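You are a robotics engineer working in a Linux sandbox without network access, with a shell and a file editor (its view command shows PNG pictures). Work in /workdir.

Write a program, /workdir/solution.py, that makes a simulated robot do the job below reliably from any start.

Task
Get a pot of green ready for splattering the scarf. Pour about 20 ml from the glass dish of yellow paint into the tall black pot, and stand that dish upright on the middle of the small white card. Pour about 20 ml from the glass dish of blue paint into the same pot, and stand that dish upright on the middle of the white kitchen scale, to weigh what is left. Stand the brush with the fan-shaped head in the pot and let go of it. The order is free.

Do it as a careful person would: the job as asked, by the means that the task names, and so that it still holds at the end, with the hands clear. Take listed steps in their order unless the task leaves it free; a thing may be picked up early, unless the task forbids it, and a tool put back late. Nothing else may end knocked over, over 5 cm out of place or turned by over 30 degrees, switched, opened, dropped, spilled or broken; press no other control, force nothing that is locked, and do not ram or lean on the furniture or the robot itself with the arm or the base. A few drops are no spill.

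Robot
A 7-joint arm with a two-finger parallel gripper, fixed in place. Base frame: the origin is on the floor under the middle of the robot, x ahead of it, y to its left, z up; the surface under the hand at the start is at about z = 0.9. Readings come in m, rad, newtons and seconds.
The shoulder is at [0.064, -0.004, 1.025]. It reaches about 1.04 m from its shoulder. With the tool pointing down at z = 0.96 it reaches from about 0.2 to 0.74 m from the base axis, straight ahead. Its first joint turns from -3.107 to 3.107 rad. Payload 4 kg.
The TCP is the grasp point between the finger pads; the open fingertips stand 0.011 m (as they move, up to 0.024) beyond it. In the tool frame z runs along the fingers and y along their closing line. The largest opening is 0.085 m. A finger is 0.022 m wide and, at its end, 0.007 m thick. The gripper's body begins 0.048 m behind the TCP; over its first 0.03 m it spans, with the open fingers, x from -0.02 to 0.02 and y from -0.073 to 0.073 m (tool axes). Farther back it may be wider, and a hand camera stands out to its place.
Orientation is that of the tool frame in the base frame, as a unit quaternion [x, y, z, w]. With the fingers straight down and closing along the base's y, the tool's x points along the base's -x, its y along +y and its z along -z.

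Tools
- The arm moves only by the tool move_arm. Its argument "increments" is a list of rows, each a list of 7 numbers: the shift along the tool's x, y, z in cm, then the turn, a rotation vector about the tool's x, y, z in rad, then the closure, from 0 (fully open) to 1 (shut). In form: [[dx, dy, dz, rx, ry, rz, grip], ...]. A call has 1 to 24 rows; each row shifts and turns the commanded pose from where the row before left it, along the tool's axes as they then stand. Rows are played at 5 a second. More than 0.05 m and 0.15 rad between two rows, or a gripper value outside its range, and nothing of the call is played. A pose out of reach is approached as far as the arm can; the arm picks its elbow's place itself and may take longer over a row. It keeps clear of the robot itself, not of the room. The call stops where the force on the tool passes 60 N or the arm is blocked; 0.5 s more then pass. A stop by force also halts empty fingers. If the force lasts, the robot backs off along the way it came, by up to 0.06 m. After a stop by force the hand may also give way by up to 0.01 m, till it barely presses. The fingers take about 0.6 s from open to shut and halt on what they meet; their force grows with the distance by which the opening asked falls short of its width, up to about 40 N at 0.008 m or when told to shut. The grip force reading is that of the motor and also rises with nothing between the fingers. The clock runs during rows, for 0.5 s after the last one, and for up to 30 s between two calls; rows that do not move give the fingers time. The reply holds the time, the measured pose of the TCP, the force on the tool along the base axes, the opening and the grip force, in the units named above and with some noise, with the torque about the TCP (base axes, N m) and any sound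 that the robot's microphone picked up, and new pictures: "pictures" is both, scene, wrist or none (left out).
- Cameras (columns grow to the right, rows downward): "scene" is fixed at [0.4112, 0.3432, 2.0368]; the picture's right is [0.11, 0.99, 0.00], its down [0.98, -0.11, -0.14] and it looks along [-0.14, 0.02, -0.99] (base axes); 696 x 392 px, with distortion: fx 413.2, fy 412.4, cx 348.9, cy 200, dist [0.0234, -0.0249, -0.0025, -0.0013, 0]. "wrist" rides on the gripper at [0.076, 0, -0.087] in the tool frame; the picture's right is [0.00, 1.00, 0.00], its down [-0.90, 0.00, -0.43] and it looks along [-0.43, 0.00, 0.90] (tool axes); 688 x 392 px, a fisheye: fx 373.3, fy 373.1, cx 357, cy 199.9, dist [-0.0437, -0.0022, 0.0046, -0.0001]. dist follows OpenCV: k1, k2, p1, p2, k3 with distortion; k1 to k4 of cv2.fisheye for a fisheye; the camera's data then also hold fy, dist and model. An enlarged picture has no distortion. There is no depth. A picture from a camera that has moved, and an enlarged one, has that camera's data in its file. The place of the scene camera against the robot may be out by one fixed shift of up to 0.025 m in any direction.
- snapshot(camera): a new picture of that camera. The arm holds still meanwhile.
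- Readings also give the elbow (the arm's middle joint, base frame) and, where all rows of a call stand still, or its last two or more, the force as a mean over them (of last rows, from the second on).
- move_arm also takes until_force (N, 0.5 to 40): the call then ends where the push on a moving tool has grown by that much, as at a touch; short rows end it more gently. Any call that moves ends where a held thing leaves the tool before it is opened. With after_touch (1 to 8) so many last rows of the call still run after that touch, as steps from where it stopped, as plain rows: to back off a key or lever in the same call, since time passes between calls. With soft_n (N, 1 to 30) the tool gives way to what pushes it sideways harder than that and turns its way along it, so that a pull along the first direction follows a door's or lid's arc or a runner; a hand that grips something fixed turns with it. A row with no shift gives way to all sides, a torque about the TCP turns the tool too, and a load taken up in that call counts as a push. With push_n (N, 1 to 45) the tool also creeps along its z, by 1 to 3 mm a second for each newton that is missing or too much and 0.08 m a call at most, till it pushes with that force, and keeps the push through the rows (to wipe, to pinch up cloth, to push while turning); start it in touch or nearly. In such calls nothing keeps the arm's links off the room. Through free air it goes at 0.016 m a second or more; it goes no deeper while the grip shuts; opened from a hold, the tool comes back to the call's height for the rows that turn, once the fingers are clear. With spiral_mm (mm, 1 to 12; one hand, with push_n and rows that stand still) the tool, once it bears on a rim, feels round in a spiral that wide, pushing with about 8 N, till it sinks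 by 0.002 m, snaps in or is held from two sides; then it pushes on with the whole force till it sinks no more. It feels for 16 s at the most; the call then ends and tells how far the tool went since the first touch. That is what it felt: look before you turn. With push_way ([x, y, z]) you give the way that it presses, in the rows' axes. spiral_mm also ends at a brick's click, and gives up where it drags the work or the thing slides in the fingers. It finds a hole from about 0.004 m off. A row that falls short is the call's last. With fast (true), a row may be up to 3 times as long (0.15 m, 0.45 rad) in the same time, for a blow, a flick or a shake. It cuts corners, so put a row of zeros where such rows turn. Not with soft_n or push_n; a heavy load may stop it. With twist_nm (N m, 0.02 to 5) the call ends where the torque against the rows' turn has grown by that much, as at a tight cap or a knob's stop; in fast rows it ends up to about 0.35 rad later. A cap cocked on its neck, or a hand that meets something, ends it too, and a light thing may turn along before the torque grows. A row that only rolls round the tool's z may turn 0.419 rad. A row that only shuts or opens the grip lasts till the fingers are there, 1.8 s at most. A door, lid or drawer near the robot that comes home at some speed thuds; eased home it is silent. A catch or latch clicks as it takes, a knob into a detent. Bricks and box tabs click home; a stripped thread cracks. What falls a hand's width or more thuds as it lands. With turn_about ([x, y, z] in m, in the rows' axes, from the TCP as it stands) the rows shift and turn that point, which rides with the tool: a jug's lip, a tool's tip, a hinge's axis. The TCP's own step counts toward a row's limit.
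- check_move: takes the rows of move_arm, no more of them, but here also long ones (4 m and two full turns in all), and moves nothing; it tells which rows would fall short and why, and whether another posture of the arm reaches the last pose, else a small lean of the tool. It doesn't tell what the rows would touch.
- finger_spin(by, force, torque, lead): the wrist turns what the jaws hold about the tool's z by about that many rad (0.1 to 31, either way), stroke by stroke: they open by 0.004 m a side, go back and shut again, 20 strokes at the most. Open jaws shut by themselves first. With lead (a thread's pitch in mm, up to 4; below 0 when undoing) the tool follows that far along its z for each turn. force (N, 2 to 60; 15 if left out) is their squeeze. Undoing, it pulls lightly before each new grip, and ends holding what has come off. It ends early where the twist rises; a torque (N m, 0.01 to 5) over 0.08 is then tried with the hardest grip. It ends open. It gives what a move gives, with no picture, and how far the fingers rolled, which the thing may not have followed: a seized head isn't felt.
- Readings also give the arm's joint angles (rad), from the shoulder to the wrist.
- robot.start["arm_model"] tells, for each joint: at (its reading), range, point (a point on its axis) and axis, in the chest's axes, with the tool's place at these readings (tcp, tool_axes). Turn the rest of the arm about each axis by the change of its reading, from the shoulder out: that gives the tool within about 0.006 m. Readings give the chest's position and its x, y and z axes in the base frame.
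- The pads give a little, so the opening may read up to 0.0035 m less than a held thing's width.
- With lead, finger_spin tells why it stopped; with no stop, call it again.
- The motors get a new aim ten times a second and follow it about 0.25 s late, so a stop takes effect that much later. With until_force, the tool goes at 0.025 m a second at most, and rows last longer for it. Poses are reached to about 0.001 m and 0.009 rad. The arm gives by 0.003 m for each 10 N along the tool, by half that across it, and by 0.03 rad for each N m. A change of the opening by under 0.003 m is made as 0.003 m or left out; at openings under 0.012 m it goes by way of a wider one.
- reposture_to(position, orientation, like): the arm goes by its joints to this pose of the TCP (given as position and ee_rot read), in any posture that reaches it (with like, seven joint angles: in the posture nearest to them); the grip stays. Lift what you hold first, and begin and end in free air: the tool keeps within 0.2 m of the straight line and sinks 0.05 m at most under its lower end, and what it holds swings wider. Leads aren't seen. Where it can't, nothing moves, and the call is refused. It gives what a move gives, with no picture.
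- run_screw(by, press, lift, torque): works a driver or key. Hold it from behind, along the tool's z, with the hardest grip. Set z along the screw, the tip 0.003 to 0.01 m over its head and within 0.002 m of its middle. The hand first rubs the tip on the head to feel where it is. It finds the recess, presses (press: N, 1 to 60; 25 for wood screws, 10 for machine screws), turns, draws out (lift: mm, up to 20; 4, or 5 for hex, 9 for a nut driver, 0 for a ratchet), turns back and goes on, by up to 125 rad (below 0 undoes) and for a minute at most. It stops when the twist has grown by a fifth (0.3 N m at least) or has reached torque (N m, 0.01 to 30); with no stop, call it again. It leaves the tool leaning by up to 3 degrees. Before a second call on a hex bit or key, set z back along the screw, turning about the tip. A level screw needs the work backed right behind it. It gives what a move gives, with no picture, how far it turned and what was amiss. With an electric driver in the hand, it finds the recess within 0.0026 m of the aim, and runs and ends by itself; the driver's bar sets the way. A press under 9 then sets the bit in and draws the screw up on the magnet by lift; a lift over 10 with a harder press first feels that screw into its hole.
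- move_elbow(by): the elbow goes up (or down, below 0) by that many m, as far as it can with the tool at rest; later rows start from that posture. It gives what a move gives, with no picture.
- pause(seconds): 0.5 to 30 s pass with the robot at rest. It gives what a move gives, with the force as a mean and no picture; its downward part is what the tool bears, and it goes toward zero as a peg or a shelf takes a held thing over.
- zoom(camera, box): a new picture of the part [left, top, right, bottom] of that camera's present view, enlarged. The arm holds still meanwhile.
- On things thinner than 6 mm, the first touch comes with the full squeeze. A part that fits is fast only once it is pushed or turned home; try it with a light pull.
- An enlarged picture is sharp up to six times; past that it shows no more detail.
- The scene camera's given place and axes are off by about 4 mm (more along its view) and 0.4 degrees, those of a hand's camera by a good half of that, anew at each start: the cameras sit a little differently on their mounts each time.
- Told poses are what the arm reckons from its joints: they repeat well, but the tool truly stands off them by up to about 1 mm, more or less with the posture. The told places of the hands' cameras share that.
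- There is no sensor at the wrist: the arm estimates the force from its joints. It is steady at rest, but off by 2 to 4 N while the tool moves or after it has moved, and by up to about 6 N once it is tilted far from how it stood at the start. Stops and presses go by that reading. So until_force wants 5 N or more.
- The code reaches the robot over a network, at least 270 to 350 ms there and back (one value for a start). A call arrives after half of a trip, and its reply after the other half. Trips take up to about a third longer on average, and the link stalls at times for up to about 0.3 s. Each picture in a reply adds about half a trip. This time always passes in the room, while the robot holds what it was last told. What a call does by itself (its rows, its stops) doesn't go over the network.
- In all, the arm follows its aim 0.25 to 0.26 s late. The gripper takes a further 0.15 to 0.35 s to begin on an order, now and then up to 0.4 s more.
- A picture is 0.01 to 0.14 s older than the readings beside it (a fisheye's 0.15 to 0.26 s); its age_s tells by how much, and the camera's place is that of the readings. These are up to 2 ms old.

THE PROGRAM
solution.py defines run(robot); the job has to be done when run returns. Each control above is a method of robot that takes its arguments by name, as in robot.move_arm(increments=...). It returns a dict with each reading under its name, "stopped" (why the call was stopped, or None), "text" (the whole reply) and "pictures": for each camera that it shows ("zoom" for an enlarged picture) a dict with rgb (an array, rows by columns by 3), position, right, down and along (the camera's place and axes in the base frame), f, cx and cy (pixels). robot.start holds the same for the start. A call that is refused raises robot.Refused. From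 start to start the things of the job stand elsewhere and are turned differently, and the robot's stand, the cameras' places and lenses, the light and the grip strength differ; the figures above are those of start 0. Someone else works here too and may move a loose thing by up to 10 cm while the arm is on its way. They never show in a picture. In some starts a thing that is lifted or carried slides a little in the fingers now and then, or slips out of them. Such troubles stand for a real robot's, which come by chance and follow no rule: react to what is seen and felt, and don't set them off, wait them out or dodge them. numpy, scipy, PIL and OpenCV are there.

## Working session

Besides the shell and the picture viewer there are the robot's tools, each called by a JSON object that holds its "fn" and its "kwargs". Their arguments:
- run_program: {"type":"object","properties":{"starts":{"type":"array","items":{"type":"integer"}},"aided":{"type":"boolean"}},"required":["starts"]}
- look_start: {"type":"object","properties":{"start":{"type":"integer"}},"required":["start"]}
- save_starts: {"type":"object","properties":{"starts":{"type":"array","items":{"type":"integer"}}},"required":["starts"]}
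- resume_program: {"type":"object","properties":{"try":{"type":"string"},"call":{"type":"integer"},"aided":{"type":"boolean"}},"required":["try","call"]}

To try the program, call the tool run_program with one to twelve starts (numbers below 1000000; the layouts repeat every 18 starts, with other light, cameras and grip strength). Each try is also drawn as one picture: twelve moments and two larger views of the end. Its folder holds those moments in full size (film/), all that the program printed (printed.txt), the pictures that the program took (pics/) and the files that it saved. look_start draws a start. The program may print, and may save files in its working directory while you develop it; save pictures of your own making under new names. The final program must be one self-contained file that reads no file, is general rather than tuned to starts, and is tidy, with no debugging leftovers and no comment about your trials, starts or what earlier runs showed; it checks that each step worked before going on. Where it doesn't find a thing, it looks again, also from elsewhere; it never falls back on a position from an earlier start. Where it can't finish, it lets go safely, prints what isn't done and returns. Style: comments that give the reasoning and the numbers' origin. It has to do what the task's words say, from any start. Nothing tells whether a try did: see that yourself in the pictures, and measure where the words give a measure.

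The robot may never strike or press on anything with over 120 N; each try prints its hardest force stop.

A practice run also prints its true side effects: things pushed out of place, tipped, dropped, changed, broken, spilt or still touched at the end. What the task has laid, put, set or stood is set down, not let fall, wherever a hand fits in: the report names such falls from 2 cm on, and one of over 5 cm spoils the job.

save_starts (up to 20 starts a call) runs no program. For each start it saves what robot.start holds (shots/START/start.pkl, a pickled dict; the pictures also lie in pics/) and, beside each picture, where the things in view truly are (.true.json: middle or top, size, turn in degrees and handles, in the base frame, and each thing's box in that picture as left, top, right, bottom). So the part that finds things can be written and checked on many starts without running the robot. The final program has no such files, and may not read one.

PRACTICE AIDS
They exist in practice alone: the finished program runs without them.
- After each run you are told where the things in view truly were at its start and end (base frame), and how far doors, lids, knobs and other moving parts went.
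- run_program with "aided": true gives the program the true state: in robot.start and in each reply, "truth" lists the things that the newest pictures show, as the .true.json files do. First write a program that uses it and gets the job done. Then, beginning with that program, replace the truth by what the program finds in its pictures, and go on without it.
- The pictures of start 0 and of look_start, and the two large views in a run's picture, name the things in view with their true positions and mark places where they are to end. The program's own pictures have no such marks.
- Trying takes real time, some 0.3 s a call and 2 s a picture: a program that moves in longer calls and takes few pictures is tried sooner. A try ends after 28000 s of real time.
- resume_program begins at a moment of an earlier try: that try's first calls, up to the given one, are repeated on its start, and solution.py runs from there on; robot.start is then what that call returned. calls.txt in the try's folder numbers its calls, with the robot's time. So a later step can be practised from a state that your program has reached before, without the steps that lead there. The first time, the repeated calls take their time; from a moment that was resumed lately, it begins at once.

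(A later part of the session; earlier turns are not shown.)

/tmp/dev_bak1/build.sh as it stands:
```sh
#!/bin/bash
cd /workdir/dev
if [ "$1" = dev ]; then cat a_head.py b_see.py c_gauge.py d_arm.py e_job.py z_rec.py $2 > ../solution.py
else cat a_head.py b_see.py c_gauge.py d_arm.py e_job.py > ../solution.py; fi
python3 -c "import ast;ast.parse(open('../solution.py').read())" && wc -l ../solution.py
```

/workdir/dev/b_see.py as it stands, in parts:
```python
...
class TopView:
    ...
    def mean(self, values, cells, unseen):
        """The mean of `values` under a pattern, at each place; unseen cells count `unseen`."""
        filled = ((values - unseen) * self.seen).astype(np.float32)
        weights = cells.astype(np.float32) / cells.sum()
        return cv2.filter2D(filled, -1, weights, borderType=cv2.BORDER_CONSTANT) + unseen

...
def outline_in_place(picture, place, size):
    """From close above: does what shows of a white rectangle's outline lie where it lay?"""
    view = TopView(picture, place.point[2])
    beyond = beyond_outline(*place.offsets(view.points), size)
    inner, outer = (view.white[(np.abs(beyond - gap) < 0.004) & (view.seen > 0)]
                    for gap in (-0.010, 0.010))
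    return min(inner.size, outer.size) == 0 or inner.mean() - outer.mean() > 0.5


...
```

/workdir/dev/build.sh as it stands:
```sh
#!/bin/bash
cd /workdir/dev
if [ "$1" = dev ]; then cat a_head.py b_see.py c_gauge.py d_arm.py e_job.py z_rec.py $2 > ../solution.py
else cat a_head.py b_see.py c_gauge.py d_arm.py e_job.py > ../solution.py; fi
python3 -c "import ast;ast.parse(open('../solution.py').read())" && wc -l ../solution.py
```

```bash
cd /workdir/dev; cat e_job.py; cat z_rec.py; cat an.py; cat t13.py
```

```text
# ----------------------------------------------------------------- the job

LEAN = np.radians(20)         # makes the hand's camera look nearly straight down
CARRY_Z = POT_TOP + 0.065     # of the TCP: a held dish passes 3.5 cm over the pot
LOOK_Z = POT_TOP + 0.145      # of the TCP: the whole scale fits into the picture
LIFT_SPEED = 0.06             # m/s: things are taken up gently, as the dishes are full
BRUSH_GRIP = 0.6              # 34 mm open: the tips hardly sink as they shut from there
CAMERA = np.array([0.076, 0.0, -0.087])
DISH_BOX = [220, 112, 500, 392]     # where a dish between the fingers shows in the picture
RIM_OVER_TCP = 0.006          # held any deeper, a dish makes the fingers curl round it
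DOSE = 20e-6 / (np.pi * BORE_RADIUS ** 2)     # 20 ml, as a drop of the level: 7 mm
LOOKOUTS = [at_height(SHOULDER + radius * heading(np.radians(azimuth)), TABLE_Z)
            for radius in (0.55, 0.35, 0.72) for azimuth in (0, 45, 90, -45)]

# What the dishes are stood on: its size, and how far its middle lies from its outline's.
MARKS = {"card": (CARD_SIZE, 0.0), "scale": (SCALE_SIZE, PAN_SHIFT)}

# Seen from above, as rounded boxes: half length, half width, radius, and the top's height.
OUTLINES = {"pot": (0, 0, POT_RADIUS, POT_TOP),
            "yellow": (0, 0, DISH_RADIUS, SCALE_TOP + DISH_HEIGHT),
            "blue": (0, 0, DISH_RADIUS, SCALE_TOP + DISH_HEIGHT),
            "scale": (SCALE_SIZE[0] / 2, SCALE_SIZE[1] / 2, 0, SCALE_TOP)}


def hand_balls(opening):
    """Balls that cover the hand: their x, y and z in the tool frame, and their radii."""
    half = opening / 2
    finger = [(0, half + 0.004, 0.008, 0.012), (0, half + 0.012, -0.018, 0.016),
              (0, 0.4 * half + 0.036, -0.052, 0.024)]
    body = [(0, 0, -0.100, 0.046), (0, 0, -0.150, 0.046), (-0.030, 0, -0.116, 0.036)]
    camera = [(0.085, 0, -0.100, 0.032), (0.050, 0, -0.110, 0.025)]
    return np.array(finger + [(x, -y, z, r) for x, y, z, r in finger] + body + camera)


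def gap_beside(name, place, points):
    """How far points lie outside a thing's outline, seen from above."""
    half_length, half_width, radius, _ = OUTLINES[name]
    along, across = np.abs(place.offsets(points))
    return np.maximum(np.hypot(np.maximum(along - half_length, 0),
                               np.maximum(across - half_width, 0)) - radius, 0)


def look_pose(aim, turn=0.0):
    """The camera sees `aim` 11 degrees ahead: midway between the fingers and the picture's top."""
    yaw = outward(aim) + turn
    eye = tool_axes(yaw, LEAN) @ CAMERA
    tcp = aim - eye - (LOOK_Z + eye[2] - aim[2]) * np.tan(np.radians(11)) * heading(yaw)
    radius = np.clip(apart(tcp, SHOULDER), 0.22, 0.65)      # the reach at this height
    return Pose(at_height(SHOULDER + radius * heading(outward(tcp)), LOOK_Z), yaw, LEAN)


class Job:
    """The steps of the task.  Each can be begun anew from wherever a trouble left it."""

    def __init__(self, robot):
        self.arm = Arm(robot)
        self.places = {}          # where each thing was last seen
        self.full = {}            # a dish's paint depth before any was poured
        self.tilts = {}           # how far a dish has been tilted over the pot
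        self.dosed, self.doubted = set(), set()
        self.taken_from = None    # the pose in which the present load was gripped
        self.rim = None           # a held dish's rim in the tool frame,
        self.level_lean = LEAN    # the lean at which it is level,
        self.eye_error = 0.0      # and by how much the camera sees it too high
        self.head = None          # a held brush's head in the tool frame

    # Finding things

    def note(self, picture, names):
        for name in names:
            place = FINDERS[name](picture)
            if place:
                self.places[name] = place

    def survey(self):
        start = self.arm.robot.start
        for camera in ("scene", "wrist"):
            self.note(Picture(start["pictures"][camera], start, camera == "wrist"),
                      [name for name in FINDERS if name not in self.places])
        first = self.places.get("yellow")
        self.arm.unwind(look_pose(first.point if first else LOOKOUTS[0]))

    def hints(self, name):
        """Where a thing was last seen, where the scene camera has it, and then a search."""
        yield self.places.pop(name, None)
        yield FINDERS[name](self.arm.picture("scene"))
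        for lookout in LOOKOUTS:
            self.arm.move(look_pose(lookout))
            yield FINDERS[name](self.arm.picture("wrist")) or FINDERS[name](self.arm.picture("scene"))

    def locate(self, name):
        """A thing's place, once the hand's camera has found it right where it was aimed."""
        for count, place in enumerate(self.hints(name)):
            for _ in range(3):
                if place is None:
                    break
                aim = place.point
                self.arm.move(look_pose(aim, turn=(0.0, 0.5, -0.5)[count % 3]))
                picture = self.arm.picture("wrist")
                place = FINDERS[name](picture)
                if place and apart(place.point, aim) < 0.04:
                    self.note(picture, [other for other in OUTLINES if other != name and (
                        other not in self.places or apart(self.places[other].point, aim) < 0.3)])
                    self.places[name] = place
                    return place
        raise Lost(f"{name} is not to be found")

    def confirm(self, name):
        """A last look from where the hand is, in case the thing was moved while it came."""
        before, place = self.places[name], FINDERS[name](self.arm.picture("wrist"))
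        if place is None:
            raise Trouble(f"{name} is no longer where it was")
        self.places[name] = place
        if apart(place.point, before.point) > 0.015 or abs(wrap(place.yaw - before.yaw)) > 0.15:
            raise Trouble(f"{name} has been moved")
        return place

    def doubt(self, name):
        """A close view shows only part of a thing, so it sends the hand back just once."""
        if name not in self.doubted:
            self.doubted.add(name)
            raise Trouble(f"{name} seems to have been moved")

    def floor_under(self, point):
        scale = self.places.get("scale")
        return SCALE_TOP if scale and gap_beside("scale", scale, point) == 0 else TABLE_Z

    # Choosing a pose

    def clearance(self, pose, opening):
        balls = hand_balls(opening)
        centres = pose.where(balls[:, :3])
        gaps = [np.hypot(gap_beside(name, place, centres),
                         np.maximum(centres[:, 2] - OUTLINES[name][3], 0)) - balls[:, 3]
                for name, place in self.places.items()
                if name in OUTLINES and gap_beside(name, place, pose.point) > 0]
        return np.min(gaps, initial=1.0)

    def roomiest(self, poses, opening, way_there):
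        """The pose that is in reach and leaves the hand most room; 2.5 cm is room enough.

        `poses` come in the order of liking, and `way_there` gives the way to one.
        """
        rooms = np.array([self.clearance(pose, opening) for pose in poses])
        liking = np.minimum(rooms, 0.025) - np.linspace(0, 0.008, len(poses))
        for i in np.argsort(-liking):
            if rooms[i] > -0.003 and self.arm.can_follow(way_there(poses[i])):
                return poses[i]
        raise Trouble("there is no room for the hand")

    def dish_pose(self, point, lean, pivot=(0.0, 0.0, 0.0)):
        """A dish is round, so the hand may come with any yaw."""
        turns = np.radians(sorted(range(-150, 151, 10), key=abs))
        return self.roomiest([Pose(point, outward(point) + turn, lean, 0.0, pivot) for turn in turns],
                             0.085, lambda pose: [self.over(pose), pose])

    @staticmethod
    def over(pose):
        return pose.moved((CARRY_Z - pose.tcp[2]) * UP)

    # The dishes

    def gauge(self, colour):
        """Read how the dish sits between the fingers, and return its paint's depth."""
        pose, held = self.arm.pose, bool(self.arm.load)
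        # A held dish may have slid down, by as much as the pads are long.
        guesses = [Rim(pose.where(self.rim) + (self.eye_error - slide) * UP, pose.yaw,
                       self.level_lean - pose.lean) for slide in ((0.0, 0.015) if held else (0.0,))]
        for _ in range(2):
            picture = self.arm.picture("wrist", DISH_BOX)
            support, rim = max((fit_rim(picture, guess, free_pitch=held) for guess in guesses),
                               key=lambda fit: fit[0])
            if support >= 30:
                self.rim = (rim.centre - self.eye_error * UP - pose.tcp) @ pose.axes * [1, 0, 1]
                # The pitch is read to a degree or so: small changes are mostly noise.
                change = pose.lean + rim.pitch - self.level_lean
                self.level_lean += change * np.clip(abs(change) / np.radians(3), 0.2, 1.0)
                return paint_depth(picture, rim, colour)
        raise Trouble(f"the {colour} dish does not show between the fingers")

    def foot(self):
        """The middle of a held dish's underside, in the tool frame."""
        return self.rim - DISH_HEIGHT * UP @ tool_axes(0.0, self.level_lean)

    def pick_dish(self, colour):
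        dish = self.locate(colour)
        floor = self.floor_under(dish.point)
        rim_z = floor + DISH_HEIGHT
        grasp = self.dish_pose(at_height(dish.point, rim_z - RIM_OVER_TCP), LEAN)
        hover = rim_z + 0.027         # the tips are 1 cm over the rim
        self.arm.move(self.over(grasp))
        self.arm.move(grasp.at(hover), speed=0.15)
        grasp = Pose(at_height(self.confirm(colour).point, grasp.point[2]), grasp.yaw, LEAN)
        self.arm.move(grasp.at(hover))
        if self.arm.feel(grasp, speed=0.025):
            raise Trouble("the fingers met something on their way down")
        # The dish stands at a known height, which tells the camera's error on its mount.
        self.rim = RIM_OVER_TCP * UP @ grasp.axes
        self.level_lean, self.eye_error = self.arm.pose.lean, 0.0
        depth = self.gauge(colour)
        self.eye_error = self.arm.pose.where(self.rim)[2] - rim_z
        self.rim -= self.eye_error * UP @ grasp.axes * [1, 0, 1]
        if colour not in self.tilts:
            if depth is None:
                raise Trouble(f"the level of the {colour} paint cannot be read")
            # Paint that has been shaken reads too high, so the lowest level counts.
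            self.full[colour] = max(depth, self.full.get(colour, 0.0))
        self.taken_from = grasp.at(floor)
        self.arm.grasp("dish")
        self.arm.move(self.over(grasp), speed=LIFT_SPEED)
        del self.places[colour]

    def check_grip(self, colour):
        """A dish that hangs by its rim, or askew, is stood down to be gripped afresh."""
        self.gauge(colour)
        rim_height = (tool_axes(0.0, self.level_lean) @ self.rim)[2]
        if rim_height < RIM_OVER_TCP - 0.012 or abs(self.level_lean - LEAN) > np.radians(12):
            self.put_back()
            self.places[colour] = Place(self.taken_from.point)
            raise Trouble(f"the {colour} dish had slid in the fingers")

    def pouring(self, pot, yaw, swing, tilt):
        """The dish tilted towards `yaw + swing`, about its lip on that side.

        The lip is 6 mm past the pot's middle, so paint that creeps down the glass
        before it drops falls inside too, and high enough for the level dish's foot.
        """
        level, way = tool_axes(yaw, self.level_lean), yaw + swing
        axes = Rotation.from_rotvec(tilt * heading(way + np.pi / 2)).as_matrix() @ level
        return Pose.of(at_height(pot.point, POT_TOP + DISH_HEIGHT + 0.014) + 0.006 * heading(way),
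                       axes, yaw, pivot=self.rim + DISH_RADIUS * heading(way) @ level)

    def pour(self, colour):
        self.check_grip(colour)
        pot = self.locate("pot")
        rest = self.full[colour] + DOSE
        tilt = self.tilts.get(colour) or tilt_for(rest)
        # Tilting sideways keeps the wrist in reach.  For a far pot the hand points more
        # outwards, and the lip is chosen to one side, still well clear of the finger.
        for turn, swing in np.radians([(90, 0), (-90, 0), (65, 25), (-65, -25), (120, 0), (-120, 0)]):
            yaw = outward(pot.point) + turn
            if self.arm.can_follow([self.pouring(pot, yaw, swing, t) for t in (0.0, tilt + 0.15)]):
                break
        else:
            raise Trouble("the pot is out of reach for pouring")
        self.arm.move(self.pouring(pot, yaw, swing, 0.0))
        self.check_grip(colour)
        for _ in range(3):
            pot, level_before = self.confirm("pot"), self.level_lean
            self.arm.move(self.pouring(pot, yaw, swing, 0.0))
            self.tilts[colour] = tilt
            self.arm.move(self.pouring(pot, yaw, swing, tilt), spin=0.22)
            self.arm.wait(5.0)        # the stream has thinned to drips by then
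            self.arm.move(self.pouring(pot, yaw, swing, 0.0), spin=0.26)
            self.arm.wait(3.0)        # for the last drips, and for the level to settle
            depth = self.gauge(colour)
            # Stirred paint reads up to 5 ml too full, while the tilt doses to about 2 ml.
            # So only a gross shortfall is made up for, and by halves.
            if depth is not None and depth < rest - 0.4 * DOSE:
                tilt += (tilt_for(rest) - tilt_for(depth)) / 2
            elif level_before - self.level_lean < np.radians(2.5):
                break                 # else the dish turned back in the grip and tilted too little
        self.dosed.add(colour)

    def set_down(self, pose, mark=None):
        """Lower the load from 3 cm above `pose` until it bears on something, and let go."""
        self.arm.move(self.over(pose))
        self.arm.move(pose.moved(0.03 * UP), speed=0.15)
        if mark and not outline_in_place(self.arm.picture("wrist"), self.places[mark], MARKS[mark][0]):
            self.doubt(mark)
        if not self.arm.feel(pose.moved(-0.015 * UP)):
            raise Trouble("there is nothing to set it down on")
        self.arm.fingers(0.0 if self.arm.load == "dish" else BRUSH_GRIP)

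    def middle_of(self, mark):
        place = self.locate(mark)
        return place.point + MARKS[mark][1] * heading(place.yaw)

    def stand_dish(self, colour, mark):
        middle = self.middle_of(mark)
        self.gauge(colour)
        stand = self.dish_pose(middle, self.level_lean, self.foot())
        self.set_down(stand, mark)
        self.places[colour] = Place(middle)
        self.level_lean = self.arm.pose.lean
        depth = self.gauge(colour)
        self.arm.move(self.over(stand))
        return depth

    def use_dish(self, colour, mark):
        if not self.arm.load:
            self.pick_dish(colour)
        if colour not in self.dosed:
            self.pour(colour)
        depth = self.stand_dish(colour, mark)
        middle = self.middle_of(mark)
        dish = find_dish(self.arm.picture("wrist"), colour, middle[2])
        if dish is None or apart(dish.point, middle) > 0.012:
            raise Trouble(f"the {colour} dish is not on the middle of the {mark}")
        amount = f"{20 * (depth - self.full[colour]) / DOSE:.0f} ml" if depth else "all that it could"
        print(f"Poured {amount} of {colour}; the dish stands "
              f"{1000 * apart(dish.point, middle):.0f} mm from the middle of the {mark}.")

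    # The brush

    def pick_brush(self):
        """Grip the handle near its tail, with the head on the camera's side.

        Then the fingers stay outside the pot, and leaning back turns the head down.
        """
        def grasp(brush, yaw, lean, from_tail):
            spot = brush.point + (from_tail - BRUSH_LENGTH / 2) * heading(brush.yaw)
            return Pose(at_height(spot, TABLE_Z), yaw + wrap(brush.yaw - yaw), lean,
                        pivot=(0.0, 0.0, 0.023))      # the tips of nearly shut fingers

        def lookout(pose):
            return Pose(at_height(brush.point, CARRY_Z + 0.01), pose.yaw, np.radians(12))

        brush = self.locate("brush")
        turn = wrap(brush.yaw - outward(brush.point))
        turns = [turn] if abs(turn) < 2.6 else [turn, turn - np.sign(turn) * 2 * np.pi]
        pose = self.roomiest([grasp(brush, outward(brush.point) + turn, lean, from_tail)
                              for turn in turns for from_tail in (0.035, 0.022, 0.048)
                              for lean in np.radians([12, 0, -12])],
                             0.034, lambda pose: [lookout(pose), self.over(pose), pose])
        from_tail = BRUSH_LENGTH / 2 - apart(pose.point, brush.point)
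        self.arm.move(lookout(pose))
        brush = self.confirm("brush")
        pose = grasp(brush, pose.yaw, pose.lean, from_tail)
        self.arm.grip = BRUSH_GRIP
        self.arm.move(self.over(pose))
        self.arm.move(pose.at(TABLE_Z + 0.018), speed=0.15)
        if not tail_in_place(self.arm.picture("wrist"), brush):
            self.doubt("brush")
        # The handle is only 7 mm thick, so the table is felt for; beyond its edge there is none.
        touched = self.arm.feel(pose.at(TABLE_Z - 0.008))
        self.arm.move(self.arm.pose.moved(0.002 * UP) if touched else pose.at(TABLE_Z + 0.003))
        self.taken_from = self.arm.pose
        head = brush.point + BRUSH_LENGTH / 2 * heading(brush.yaw)
        self.head = (head - self.arm.pose.tcp) @ self.arm.pose.axes * [1, 0, 1]
        self.arm.grasp("brush")
        self.arm.move(self.over(pose), speed=LIFT_SPEED)

    def way_into_pot(self, pot, turn, radius):
        """Turn the brush head down, nearer the robot if need be, and bring it into the pot.

        It ends 12 degrees off upright with its head off the middle, which is
        near to how it will lean on the rim, so that it hardly moves when let go.
        """
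        yaw, flat = outward(pot.point) + turn, self.taken_from.lean
        turning = SHOULDER + min(radius, apart(pot.point, SHOULDER)) * heading(outward(pot.point))
        heads = [at_height(turning, POT_TOP + 0.035)] + [
            at_height(pot.point, z) + ahead * heading(yaw) for z, ahead in (
                (POT_TOP + 0.025, -0.008), (POT_FLOOR + 0.05, 0.009), (POT_FLOOR - 0.015, 0.021))]
        return [Pose(heads[0], yaw, flat, pivot=self.head)] + [
            Pose(head, yaw, flat - np.radians(78), pivot=self.head) for head in heads]

    def stand_brush(self):
        if not self.arm.load:
            self.pick_brush()
        pot = self.locate("pot")
        ways = (self.way_into_pot(pot, turn, radius) for radius in (0.46, 0.38)
                for turn in np.radians([-120, 120, -90, 90, -150, 150]))
        way = next((way for way in ways if self.arm.can_follow(way)), None)
        if way is None:
            raise Trouble("the pot is out of reach for the brush")
        flat, upright, above, inside, bottom = way
        for pose in (flat, upright, above):
            self.arm.move(pose)
        self.arm.move(inside, speed=0.08)
        self.arm.feel(bottom, speed=0.02)
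        if self.arm.pose.where(self.head)[2] > POT_FLOOR + 0.03:     # allows for a slide in the grip
            raise Trouble("the brush does not come down on the pot's floor")
        if not wall_hides_handle(self.arm.picture("wrist"), pot):
            raise Trouble("the brush is not inside the pot")
        self.arm.fingers(0.3)
        self.arm.wait(1.0)
        back = self.arm.pose.moved(-0.08 * self.arm.pose.axes[:, 2])
        self.arm.move(back, speed=0.1)
        self.arm.grip = 0.0
        self.arm.move(back.at(LOOK_Z))
        self.back_off()
        pot = self.locate("pot")
        if not handle_in_mouth(self.arm.picture("wrist"), pot):
            raise Trouble("the brush does not stand in the pot")
        print("The brush stands in the pot.")

    # Getting out of trouble

    def back_off(self):
        """Straight up to free air, with a dish level again; empty fingers open only there."""
        pose, load = self.arm.pose, self.arm.load
        lowest = pose.where(self.head)[2] if load == "brush" else pose.tcp[2] - 0.03
        rise = max(CARRY_Z - 0.03 - lowest, 0.0)
        self.arm.move(Pose(pose.tcp + rise * UP, pose.yaw,
                           self.level_lean if load == "dish" else pose.lean), speed=0.12)
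        if not load and self.arm.grip:
            self.arm.fingers(0.0)
        # A hand that lies on its back can be brought upright only near the robot.
        if self.arm.pose.lean < -np.radians(30):
            pose = self.arm.pose
            inward = SHOULDER + min(apart(pose.tcp, SHOULDER), 0.42) * heading(outward(pose.tcp))
            for lean in (pose.lean, 0.0):
                self.arm.move(Pose(at_height(inward, max(pose.tcp[2], LOOK_Z)), pose.yaw, lean))

    def put_back(self):
        """Set the load down where it was taken from."""
        if self.arm.load:
            pose = self.taken_from
            if self.arm.load == "dish":
                pose = Pose(pose.point, pose.yaw, self.level_lean, pivot=self.foot())
            self.arm.move(self.arm.pose.at(max(self.arm.pose.tcp[2], LOOK_Z)))
            self.set_down(pose)
            self.arm.move(self.over(pose))

    def attempt(self, step, *arguments, tries=8):
        """Do a step, beginning it anew after a trouble; tell whether it got done."""
        for count in range(tries):
            try:
                if count:
                    self.back_off()
                step(*arguments)
                return True
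            except Trouble as trouble:
                print(f"Trouble: {trouble}.")
                if isinstance(trouble, Lost):
                    break
        return False


def run(robot):
    job = Job(robot)
    job.attempt(job.survey, tries=1)
    # The brush comes last, as it would stand in the way of pouring.
    steps = (("pouring the yellow and standing its dish on the card", job.use_dish, "yellow", "card"),
             ("pouring the blue and standing its dish on the scale", job.use_dish, "blue", "scale"),
             ("standing the brush in the pot", job.stand_brush))
    for what, step, *arguments in steps:
        if not job.attempt(step, *arguments):
            print(f"Not done: {what}.")
            job.attempt(job.back_off, tries=2)
            job.attempt(job.put_back, tries=3)


# ---- development only: record every call
import pickle, time, traceback
_run = run
class _Rec:
    def __init__(s, robot):
        s._r = robot; s.start = robot.start; s.Refused = robot.Refused; s.log = [dict(name='start', kw={}, rep=robot.start, at='')]
    def __getattr__(s, name):
        f = getattr(s._r, name)
        def g(**kw):
            at = '>'.join('%s:%d' % (x.name, x.lineno) for x in traceback.extract_stack()[:-1] if x.name not in ('call', 'attempt', 'run', '<module>', 'glide') and 'solution' in x.filename)
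            rep = f(**kw)
            s.log.append(dict(name=name, kw=kw, rep=rep, at=at))
            return rep
        return g
_gauge = Job.gauge
def _g(self, colour):
    d = _gauge(self, colour)
    print('  gauge t=%.0f %s %s rim %s lean %.1f depth %s' % (self.arm.reading['clock'], traceback.extract_stack()[-2].name, colour, np.round(self.rim * 1000, 1), np.degrees(self.level_lean), d and round(d * 1000, 1)))
    return d
Job.gauge = _g
def run(robot):
    r = _Rec(robot)
    try:
        _run(r)
        for e in r.log[::-1]:
            t = [t for t in e['rep'].get('truth') or [] if t['name'] == 'kitchen scale pan']
            if t: break
        pic = Picture(robot.start['pictures']['scene'], robot.start, False)
        sc = find_scale(Picture(r.snapshot(camera='scene')['pictures']['scene'], r.log[-2]['rep'] if 'elbow' in r.log[-2]['rep'] else robot.start, False)) or find_scale(pic)
        if sc:
            u, v = pic.pixels(sc.point)
            r.zoom(camera='scene', box=[int(max(u - 60, 0)), int(max(v - 60, 0)), int(min(u + 60, 696)), int(min(v + 60, 392))])
    finally:
        pickle.dump(r.log, open('log.pkl', 'wb'))
import sys,pickle,glob,numpy as np,cv2
from scipy.spatial.transform import Rotation
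from mont import montage
def load(r):
    d=sorted(glob.glob(f'/workdir/runs/{r}*'))[-1]
    return pickle.load(open(d+'/log.pkl','rb'))
SH={'yellow paint dish':'Y','blue paint dish':'B','brush pot':'P','blank gift card':'C','kitchen scale pan':'S','fan brush':'F'}
if __name__=='__main__':
    log=load(sys.argv[1]); mode=sys.argv[2]
    if mode=='calls':
        lo,hi=(int(sys.argv[3]),int(sys.argv[4])) if len(sys.argv)>3 else (0,9999)
        prev={}
        for i,e in enumerate(log):
            r=e['rep']; s='%3d %-9s'%(i,e['name'][:9])
            if 'position' in r:
                R=Rotation.from_quat(r['ee_rot']).as_matrix()
                s+=' t%5.1f %s y%4.0f l%5.1f op%.4f g%4.1f Fz%4.1f'%(r['clock'],np.array(r['position']),np.degrees(np.arctan2(R[0,1],-R[1,1])),np.degrees(np.arctan2(R[2,0],-R[2,2])),r['opening'],r['gripper_force'],r['ft_force'][2])
            s+=' '+'>'.join(x.split(':')[0] for x in e['at'].split('>')[1:])
            if r.get('stopped'): s+=' STOP '+r['stopped'][:40]
            if e['name']=='check_move' and 'short' in r['text']: s+=' '+r['text'][:90]
            for t in r.get('truth') or []:
                if t['name'] in SH:
                    v=(tuple(t.get('centre',t.get('top'))),t.get('tilt'))
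                    if prev.get(t['name'])!=v and t['name'] in prev: s+=' %s%s/%s'%(SH[t['name']],list(v[0]),v[1])
                    prev[t['name']]=v
            if lo<=i<=hi: print(s)
    else:
        idx=[i for i,e in enumerate(log) if e['rep'].get('pictures')] if sys.argv[3]=='all' else [int(x) for x in sys.argv[3].split(',')]
        cols,w,h=[int(x) for x in sys.argv[4].split(',')] if len(sys.argv)>4 else (5,344,196)
        montage([('%d %s'%(i,log[i]['at'].split('>')[-2].split(':')[0] if '>' in log[i]['at'] else ''),list(log[i]['rep']['pictures'].values())[-1]['rgb']) for i in idx],cols,'/workdir/m.png',w,h)
from t11 import *
for run in ['009_start9','009_start10','009_start11','009_start12']:
    for i,e,p,T in pics(run,lambda log,i,e:'_f:' in e['at'] and 'feel' in log[i+1]['at'] and 'pick_dish' not in e['at']):
        if 'set_down' in e['at']:
            blue=p.rgb[280,344,2]>p.rgb[280,344,0]
            if blue: t=T['kitchen scale']; pl=Place(at_height(t['centre'],SCALE_TOP),np.radians(t['yaw']+90)); size=SCALE_SIZE
            else: t=T['blank gift card']; pl=Place(at_height(t['centre'],CARD_TOP),np.radians(t['yaw']+(90 if t['size'][0]<t['size'][1] else 0))); size=CARD_SIZE
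            def sc(pl):
                view = TopView(p, pl.point[2]); beyond = beyond_outline(*pl.offsets(view.points), size)
                inner, outer = (view.white[(np.abs(beyond - gap) < 0.004) & (view.seen > 0)] for gap in (-0.010, 0.010))
                return round(float(inner.mean()-outer.mean()),2)
            print(run,i,'scale' if blue else 'card',sc(pl),[sc(Place(pl.point+0.035*heading(a),pl.yaw)) for a in np.arange(0,6.28,0.785)])
        elif 'pick_brush' in e['at']:
            t=T['fan brush']; pl=Place(t['centre'],np.radians(t['yaw']))
            if i==155: pl=Place([0.463,-0.154,0.904],np.radians(158))
            print(run,i,'brush',tail_in_place(p,pl),[tail_in_place(p,Place(pl.point+d*heading(pl.yaw),pl.yaw)) for d in (-0.04,-0.025,-0.01,-0.005,0.005,0.01,0.02,0.04)])
```

```bash
cd /workdir/dev; python3 - <<'E'
s=open('b_see.py').read()
s=s.replace("    return min(inner.size, outer.size) == 0 or inner.mean() - outer.mean() > 0.5\n","    return min(inner.size, outer.size) > 0 and inner.mean() - outer.mean() > 0.75\n")
open('b_see.py','w').write(s)
E
./build.sh dev; cp -r /workdir/dev /tmp/dev_bak2
```

```text
1141 ../solution.py
```

{"fn": "run_program", "kwargs": {"starts": [13,14,15,16,17,10], "aided": true}}

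```text
start 13: the program ran to its end; ended at 283 s after 123 calls; force stops 0; side effects: none; picture: runs/012_start13/film.png
truly, at the start (base frame, m): yellow paint dish middle [0.542, 0.364, 0.918], turned -128.0 degrees; brush pot middle [0.427, 0.44, 0.962], turned -119.0 degrees; blank gift card middle [0.749, 0.092, 0.9], turned 32.0 degrees; blue paint dish middle [0.353, 0.528, 0.918], turned 116.0 degrees; kitchen scale pan top [0.161, 0.614, 0.918], turned -45.0 degrees; fan brush middle [0.364, 0.257, 0.904], turned 167.0 degrees
truly, at the end (base frame, m): yellow paint dish middle [0.75, 0.091, 0.919], turned 172.0 degrees; brush pot middle [0.427, 0.44, 0.962], turned -119.0 degrees; blank gift card middle [0.749, 0.092, 0.9], turned 32.0 degrees; blue paint dish middle [0.161, 0.614, 0.936], turned -172.0 degrees; kitchen scale pan top [0.161, 0.614, 0.918], turned -45.0 degrees; fan brush middle [0.42, 0.459, 0.996], turned -68.0 degrees; kitchen scale tare button middle [0.126, 0.501, 0.919], slid to -0.0 (shut 0.0, open 0.002); kitchen scale middle [0.148, 0.601, 0.909], turned -45.0 degrees
truly, parts that move: kitchen scale tare button slides from 0 (shut) to 2 (open) mm: -0 at the start, -0 to -0 on the way, -0 at the end
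  gauge t=26 pick_dish yellow rim [ 0.7 -0.  -5.1] lean 20.0 depth 13.4
  gauge t=34 check_grip yellow rim [ 0.9  0.  -5.7] lean 20.1 depth 13.3
  gauge t=43 check_grip yellow rim [ 0.2  0.  -6.2] lean 20.1 depth 13.7
  gauge t=68 pour yellow rim [ 0.   0.  -6.5] lean 20.2 depth 20.4
  gauge t=77 stand_dish yellow rim [ 1.5  0.  -5.4] lean 20.4 depth 20.1
  gauge t=96 stand_dish yellow rim [ 1.9  0.  -9.6] lean 20.1 depth 20.2
Poured 19 ml of yellow; the dish stands 1 mm from the middle of the card.
  gauge t=121 pick_dish blue rim [ 2.3  0.  -4.3] lean 20.2 depth 12.1
  gauge t=129 check_grip blue rim [ 2.3  0.  -3.6] lean 20.4 depth 11.9
  gauge t=139 check_grip blue rim [ 0.1  0.  -5. ] lean 20.2 depth 12.5
  gauge t=162 pour blue rim [ 0.2  0.  -4.3] lean 20.1 depth 18.4
  gauge t=166 stand_dish blue rim [ 1.7  0.  -4.1] lean 20.2 depth 17.9
  gauge t=184 stand_dish blue rim [-0.5  0.  -4.5] lean 19.7 depth 18.1
Poured 17 ml of blue; the dish stands 0 mm from the middle of the scale.
The brush stands in the pot.

start 14: the program ran to its end; ended at 278 s after 123 calls; force stops 0; side effects: none; picture: runs/012_start14/film.png
truly, at the start (base frame, m): yellow paint dish middle [0.554, 0.316, 0.918], turned 179.0 degrees; brush pot middle [0.471, 0.41, 0.962], turned -14.0 degrees; blank gift card middle [0.661, 0.205, 0.9], turned 157.0 degrees; blue paint dish middle [0.288, 0.483, 0.918], turned 53.0 degrees; kitchen scale pan top [0.161, 0.614, 0.918], turned -45.0 degrees; fan brush middle [0.478, 0.141, 0.904], turned 163.0 degrees
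truly, at the end (base frame, m): yellow paint dish middle [0.662, 0.203, 0.919], turned 124.0 degrees; brush pot middle [0.471, 0.41, 0.962], turned -14.0 degrees; blank gift card middle [0.661, 0.205, 0.9], turned 157.0 degrees; blue paint dish middle [0.161, 0.614, 0.936], turned 68.0 degrees; kitchen scale pan top [0.161, 0.614, 0.918], turned -45.0 degrees; fan brush middle [0.471, 0.426, 0.994], turned -75.0 degrees; kitchen scale tare button middle [0.126, 0.501, 0.919], slid to -0.0 (shut 0.0, open 0.002); kitchen scale middle [0.148, 0.601, 0.909], turned -45.0 degrees
truly, parts that move: kitchen scale tare button slides from 0 (shut) to 2 (open) mm: -0 at the start, -0 to -0 on the way, -0 at the end
  gauge t=26 pick_dish yellow rim [ 2.6  0.  -5.1] lean 20.0 depth 13.4
  gauge t=33 check_grip yellow rim [ 2.4  0.  -3.9] lean 20.5 depth 13.3
  gauge t=42 check_grip yellow rim [ 2.6  0.  -3.3] lean 20.6 depth 13.8
  gauge t=67 pour yellow rim [ 2.9  0.  -4.1] lean 20.9 depth 20.1
  gauge t=74 stand_dish yellow rim [ 2.6  0.  -3.8] lean 20.9 depth 19.5
  gauge t=93 stand_dish yellow rim [ 2.9  0.  -4.9] lean 21.1 depth 19.7
Poured 18 ml of yellow; the dish stands 2 mm from the middle of the card.
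  gauge t=115 pick_dish blue rim [ 4.   0.  -6.3] lean 20.0 depth 11.9
  gauge t=123 check_grip blue rim [ 2.9  0.  -3.5] lean 19.6 depth 12.2
  gauge t=132 check_grip blue rim [ 3.5  0.  -3.3] lean 19.6 depth 12.2
  gauge t=154 pour blue rim [ 4.   0.  -2.9] lean 20.3 depth 19.1
  gauge t=159 stand_dish blue rim [ 3.   0.  -3.5] lean 20.3 depth 19.2
  gauge t=177 stand_dish blue rim [ 3.2  0.  -3.9] lean 20.2 depth 19.4
Poured 21 ml of blue; the dish stands 1 mm from the middle of the scale.
The brush stands in the pot.

start 15: the program ran to its end; ended at 291 s after 133 calls; force stops 0; side effects: none; picture: runs/012_start15/film.png
truly, at the start (base frame, m): yellow paint dish middle [0.559, 0.228, 0.918], turned -56.0 degrees; brush pot middle [0.484, 0.343, 0.962], turned -67.0 degrees; blank gift card middle [0.656, 0.143, 0.9], turned -61.0 degrees; blue paint dish middle [0.308, 0.473, 0.918], turned -173.0 degrees; kitchen scale pan top [0.197, 0.578, 0.918], turned -45.0 degrees; fan brush middle [0.379, 0.267, 0.904], turned -21.0 degrees; kitchen scale tare button middle [0.162, 0.466, 0.919], slid to -0.0 (shut 0.0, open 0.002)
truly, at the end (base frame, m): yellow paint dish middle [0.658, 0.145, 0.919], turned -89.0 degrees; brush pot middle [0.484, 0.343, 0.962], turned -67.0 degrees; blank gift card middle [0.656, 0.143, 0.9], turned -61.0 degrees; blue paint dish middle [0.199, 0.579, 0.936], turned 160.0 degrees; kitchen scale pan top [0.197, 0.578, 0.918], turned -45.0 degrees; fan brush middle [0.482, 0.36, 0.994], turned -79.0 degrees; kitchen scale tare button middle [0.162, 0.466, 0.919], slid to -0.0 (shut 0.0, open 0.002); kitchen scale middle [0.184, 0.566, 0.909], turned -45.0 degrees
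truly, parts that move: kitchen scale tare button slides from 0 (shut) to 2 (open) mm: -0 at the start, -0 to -0 on the way, -0 at the end
  gauge t=24 pick_dish yellow rim [ 0.2 -0.  -4.1] lean 19.9 depth 13.7
  gauge t=32 check_grip yellow rim [ 0.6  0.  -4.9] lean 20.2 depth 13.4
  gauge t=40 check_grip yellow rim [-0.9  0.  -5.4] lean 20.3 depth 14.1
  gauge t=65 pour yellow rim [-0.9  0.  -5.3] lean 20.4 depth 20.4
  gauge t=73 stand_dish yellow rim [-0.1 -0.  -4.7] lean 20.3 depth 20.0
  gauge t=92 stand_dish yellow rim [ 0.9  0.  -5.6] lean 20.1 depth 20.5
Poured 19 ml of yellow; the dish stands 4 mm from the middle of the card.
  gauge t=115 pick_dish blue rim [ 1.1  0.  -4.8] lean 19.9 depth 12.3
  gauge t=122 check_grip blue rim [ 1.4  0.  -5.8] lean 19.9 depth 12.4
  gauge t=132 check_grip blue rim [ 0.6  0.  -5.9] lean 19.8 depth 12.4
  gauge t=155 pour blue rim [ 1.1  0.  -6.2] lean 19.9 depth 17.7
  gauge t=160 stand_dish blue rim [ 2.4  0.  -5.3] lean 19.7 depth 17.7
  gauge t=178 stand_dish blue rim [ 1.9  0.  -6.1] lean 19.4 depth 18.0
Poured 16 ml of blue; the dish stands 3 mm from the middle of the scale.
Trouble: brush seems to have been moved.
The brush stands in the pot.

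start 16: the program ran to its end; ended at 269 s after 122 calls; force stops 0; side effects: none; picture: runs/012_start16/film.png
truly, at the start (base frame, m): yellow paint dish middle [0.543, 0.308, 0.918], turned 15.0 degrees; brush pot middle [0.421, 0.445, 0.962], turned -53.0 degrees; blank gift card middle [0.586, 0.09, 0.9], turned -2.0 degrees; blue paint dish middle [0.346, 0.54, 0.918], turned 148.0 degrees; kitchen scale pan top [0.161, 0.614, 0.918], turned -45.0 degrees; fan brush middle [0.295, 0.369, 0.904], turned -61.0 degrees
truly, at the end (base frame, m): yellow paint dish middle [0.587, 0.091, 0.919], turned -7.0 degrees; brush pot middle [0.421, 0.445, 0.962], turned -53.0 degrees; blank gift card middle [0.586, 0.09, 0.9], turned -2.0 degrees; blue paint dish middle [0.161, 0.615, 0.936], turned -144.0 degrees; kitchen scale pan top [0.161, 0.614, 0.918], turned -45.0 degrees; fan brush middle [0.417, 0.462, 0.994], turned -67.0 degrees; kitchen scale tare button middle [0.127, 0.501, 0.919], slid to -0.0 (shut 0.0, open 0.002); kitchen scale middle [0.148, 0.601, 0.909], turned -45.0 degrees
truly, parts that move: kitchen scale tare button slides from 0 (shut) to 2 (open) mm: -0 at the start, -0 to -0 on the way, -0 at the end
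  gauge t=24 pick_dish yellow rim [ 3.9  0.  -9.3] lean 19.7 depth 13.4
  gauge t=32 check_grip yellow rim [ 2.4  0.  -5.2] lean 20.6 depth 13.2
  gauge t=40 check_grip yellow rim [ 2.4  0.  -5.7] lean 20.6 depth 13.7
  gauge t=65 pour yellow rim [ 2.5  0.  -5.2] lean 20.6 depth 19.1
  gauge t=73 stand_dish yellow rim [ 2.9  0.  -4.7] lean 20.7 depth 18.7
  gauge t=90 stand_dish yellow rim [ 2.9  0.  -6.3] lean 20.5 depth 18.9
Poured 16 ml of yellow; the dish stands 2 mm from the middle of the card.
  gauge t=113 pick_dish blue rim [ 4.9  0.  -9.3] lean 20.0 depth 12.1
  gauge t=121 check_grip blue rim [ 4.   0.  -4.5] lean 20.6 depth 11.8
  gauge t=130 check_grip blue rim [ 2.7  0.  -5.3] lean 20.3 depth 12.6
  gauge t=152 pour blue rim [ 2.8  0.  -4.9] lean 20.4 depth 18.5
  gauge t=156 stand_dish blue rim [ 2.4  0.  -5.2] lean 20.3 depth 18.2
  gauge t=174 stand_dish blue rim [ 2.8  0.  -5.3] lean 20.1 depth 18.3
Poured 18 ml of blue; the dish stands 3 mm from the middle of the scale.
The brush stands in the pot.

start 17: the program ran to its end; ended at 308 s after 137 calls; force stops 0; side effects: none; picture: runs/012_start17/film.png
truly, at the start (base frame, m): yellow paint dish middle [0.511, 0.288, 0.918], turned 52.0 degrees; brush pot middle [0.4, 0.413, 0.962], turned -61.0 degrees; blank gift card middle [0.598, 0.097, 0.9], turned -126.0 degrees; blue paint dish middle [0.294, 0.535, 0.918], turned -170.0 degrees; kitchen scale pan top [0.126, 0.578, 0.918], turned -45.0 degrees; fan brush middle [0.268, 0.308, 0.904], turned -74.0 degrees; kitchen scale tare button middle [0.091, 0.466, 0.919], slid to -0.0 (shut 0.0, open 0.002); kitchen scale middle [0.113, 0.566, 0.909], turned -45.0 degrees
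truly, at the end (base frame, m): yellow paint dish middle [0.598, 0.101, 0.919], turned 26.0 degrees; brush pot middle [0.4, 0.413, 0.962], turned -62.0 degrees; blank gift card middle [0.598, 0.097, 0.9], turned -126.0 degrees; blue paint dish middle [0.124, 0.579, 0.936], turned 164.0 degrees; kitchen scale pan top [0.126, 0.578, 0.918], turned -45.0 degrees; fan brush middle [0.394, 0.431, 0.995], turned -67.0 degrees; kitchen scale tare button middle [0.091, 0.466, 0.919], slid to -0.0 (shut 0.0, open 0.002); kitchen scale middle [0.113, 0.566, 0.909], turned -45.0 degrees
truly, parts that move: kitchen scale tare button slides from 0 (shut) to 2 (open) mm: -0 at the start, -0 to -0 on the way, -0 at the end
  gauge t=24 pick_dish yellow rim [-0.3  0.  -3. ] lean 19.9 depth 13.5
  gauge t=32 check_grip yellow rim [ 1.  -0.  -4.5] lean 20.8 depth 13.2
  gauge t=41 check_grip yellow rim [ 1.7 -0.  -4.8] lean 20.9 depth 13.7
  gauge t=66 pour yellow rim [ 1.1  0.  -4.7] lean 21.0 depth 19.8
  gauge t=74 stand_dish yellow rim [ 0.5 -0.  -4.9] lean 21.0 depth 18.8
  gauge t=92 stand_dish yellow rim [ 0.8 -0.  -5.1] lean 21.0 depth 19.8
Poured 18 ml of yellow; the dish stands 4 mm from the middle of the card.
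  gauge t=115 pick_dish blue rim [ 2.1  0.  -2.6] lean 20.2 depth 12.2
  gauge t=123 check_grip blue rim [ 2.4 -0.  -4.3] lean 20.1 depth 12.2
  gauge t=132 check_grip blue rim [ 2.   0.  -4.7] lean 20.1 depth 12.2
  gauge t=155 pour blue rim [ 3.  -0.  -4.1] lean 20.1 depth 18.5
  gauge t=160 stand_dish blue rim [ 2.7 -0.  -4.9] lean 20.0 depth 17.8
  gauge t=178 stand_dish blue rim [ 3.5 -0.  -3.9] lean 19.7 depth 18.2
Poured 17 ml of blue; the dish stands 2 mm from the middle of the scale.
Trouble: brush seems to have been moved.
The brush stands in the pot.

start 10: the program ran to its end; ended at 254 s after 139 calls; force stops 0; side effects: fan brush is still touched; picture: runs/012_start10/film.png
truly, at the start (base frame, m): yellow paint dish middle [0.472, 0.249, 0.918], turned -154.0 degrees; brush pot middle [0.36, 0.338, 0.962], turned 142.0 degrees; blank gift card middle [0.501, 0.103, 0.9], turned -151.0 degrees; blue paint dish middle [0.206, 0.429, 0.918], turned -121.0 degrees; kitchen scale pan top [0.09, 0.543, 0.918], turned -45.0 degrees; fan brush middle [0.313, 0.227, 0.904], turned -36.0 degrees
truly, at the end (base frame, m): yellow paint dish middle [0.5, 0.103, 0.919], turned -152.0 degrees; brush pot middle [0.36, 0.338, 0.962], turned 142.0 degrees; blank gift card middle [0.501, 0.103, 0.9], turned -151.0 degrees; blue paint dish middle [0.091, 0.542, 0.936], turned -109.0 degrees; kitchen scale pan top [0.09, 0.543, 0.918], turned -45.0 degrees; fan brush middle [0.313, 0.229, 0.91], turned -36.0 degrees; kitchen scale tare button middle [0.056, 0.431, 0.919], slid to -0.0 (shut 0.0, open 0.002); kitchen scale middle [0.078, 0.53, 0.909], turned -45.0 degrees
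truly, parts that move: kitchen scale tare button slides from 0 (shut) to 2 (open) mm: -0 at the start, -0 to -0 on the way, -0 at the end
  gauge t=25 pick_dish yellow rim [ 0.8  0.  -4.5] lean 19.8 depth 13.5
  gauge t=32 check_grip yellow rim [ 1.2 -0.  -5.3] lean 20.2 depth 13.4
  gauge t=41 check_grip yellow rim [ 0.7  0.  -5.6] lean 20.4 depth 13.6
  gauge t=65 pour yellow rim [ 0.9  0.  -5.8] lean 20.4 depth 19.8
  gauge t=73 stand_dish yellow rim [ 1.2 -0.  -5.5] lean 20.8 depth 20.0
  gauge t=91 stand_dish yellow rim [ 1.  -0.  -5.7] lean 21.0 depth 19.7
Poured 18 ml of yellow; the dish stands 1 mm from the middle of the card.
  gauge t=112 pick_dish blue rim [ 1.6  0.  -3.6] lean 20.1 depth 12.0
  gauge t=119 check_grip blue rim [ 2.3 -0.  -5.6] lean 20.1 depth 11.9
  gauge t=128 check_grip blue rim [ 1.8  0.  -5.9] lean 20.1 depth 11.9
  gauge t=150 pour blue rim [ 2.9  0.  -5.3] lean 20.7 depth 18.6
  gauge t=156 stand_dish blue rim [ 3.  -0.  -4.7] lean 20.8 depth 18.3
  gauge t=173 stand_dish blue rim [ 3.1  0.  -5.5] lean 20.7 depth 18.7
Poured 19 ml of blue; the dish stands 1 mm from the middle of the scale.
Trouble: the arm does not get to its pose.
Trouble: the arm does not get to its pose.
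Trouble: the arm does not get to its pose.
Trouble: the arm does not get to its pose.
Trouble: the arm does not get to its pose.
Trouble: the arm does not get to its pose.
Trouble: the arm does not get to its pose.
Trouble: the arm does not get to its pose.
Not done: standing the brush in the pot.
Trouble: the arm does not get to its pose.
Trouble: the arm does not get to its pose.
Trouble: the arm does not get to its pose.
Trouble: the arm does not get to its pose.
Trouble: the arm does not get to its pose.
```

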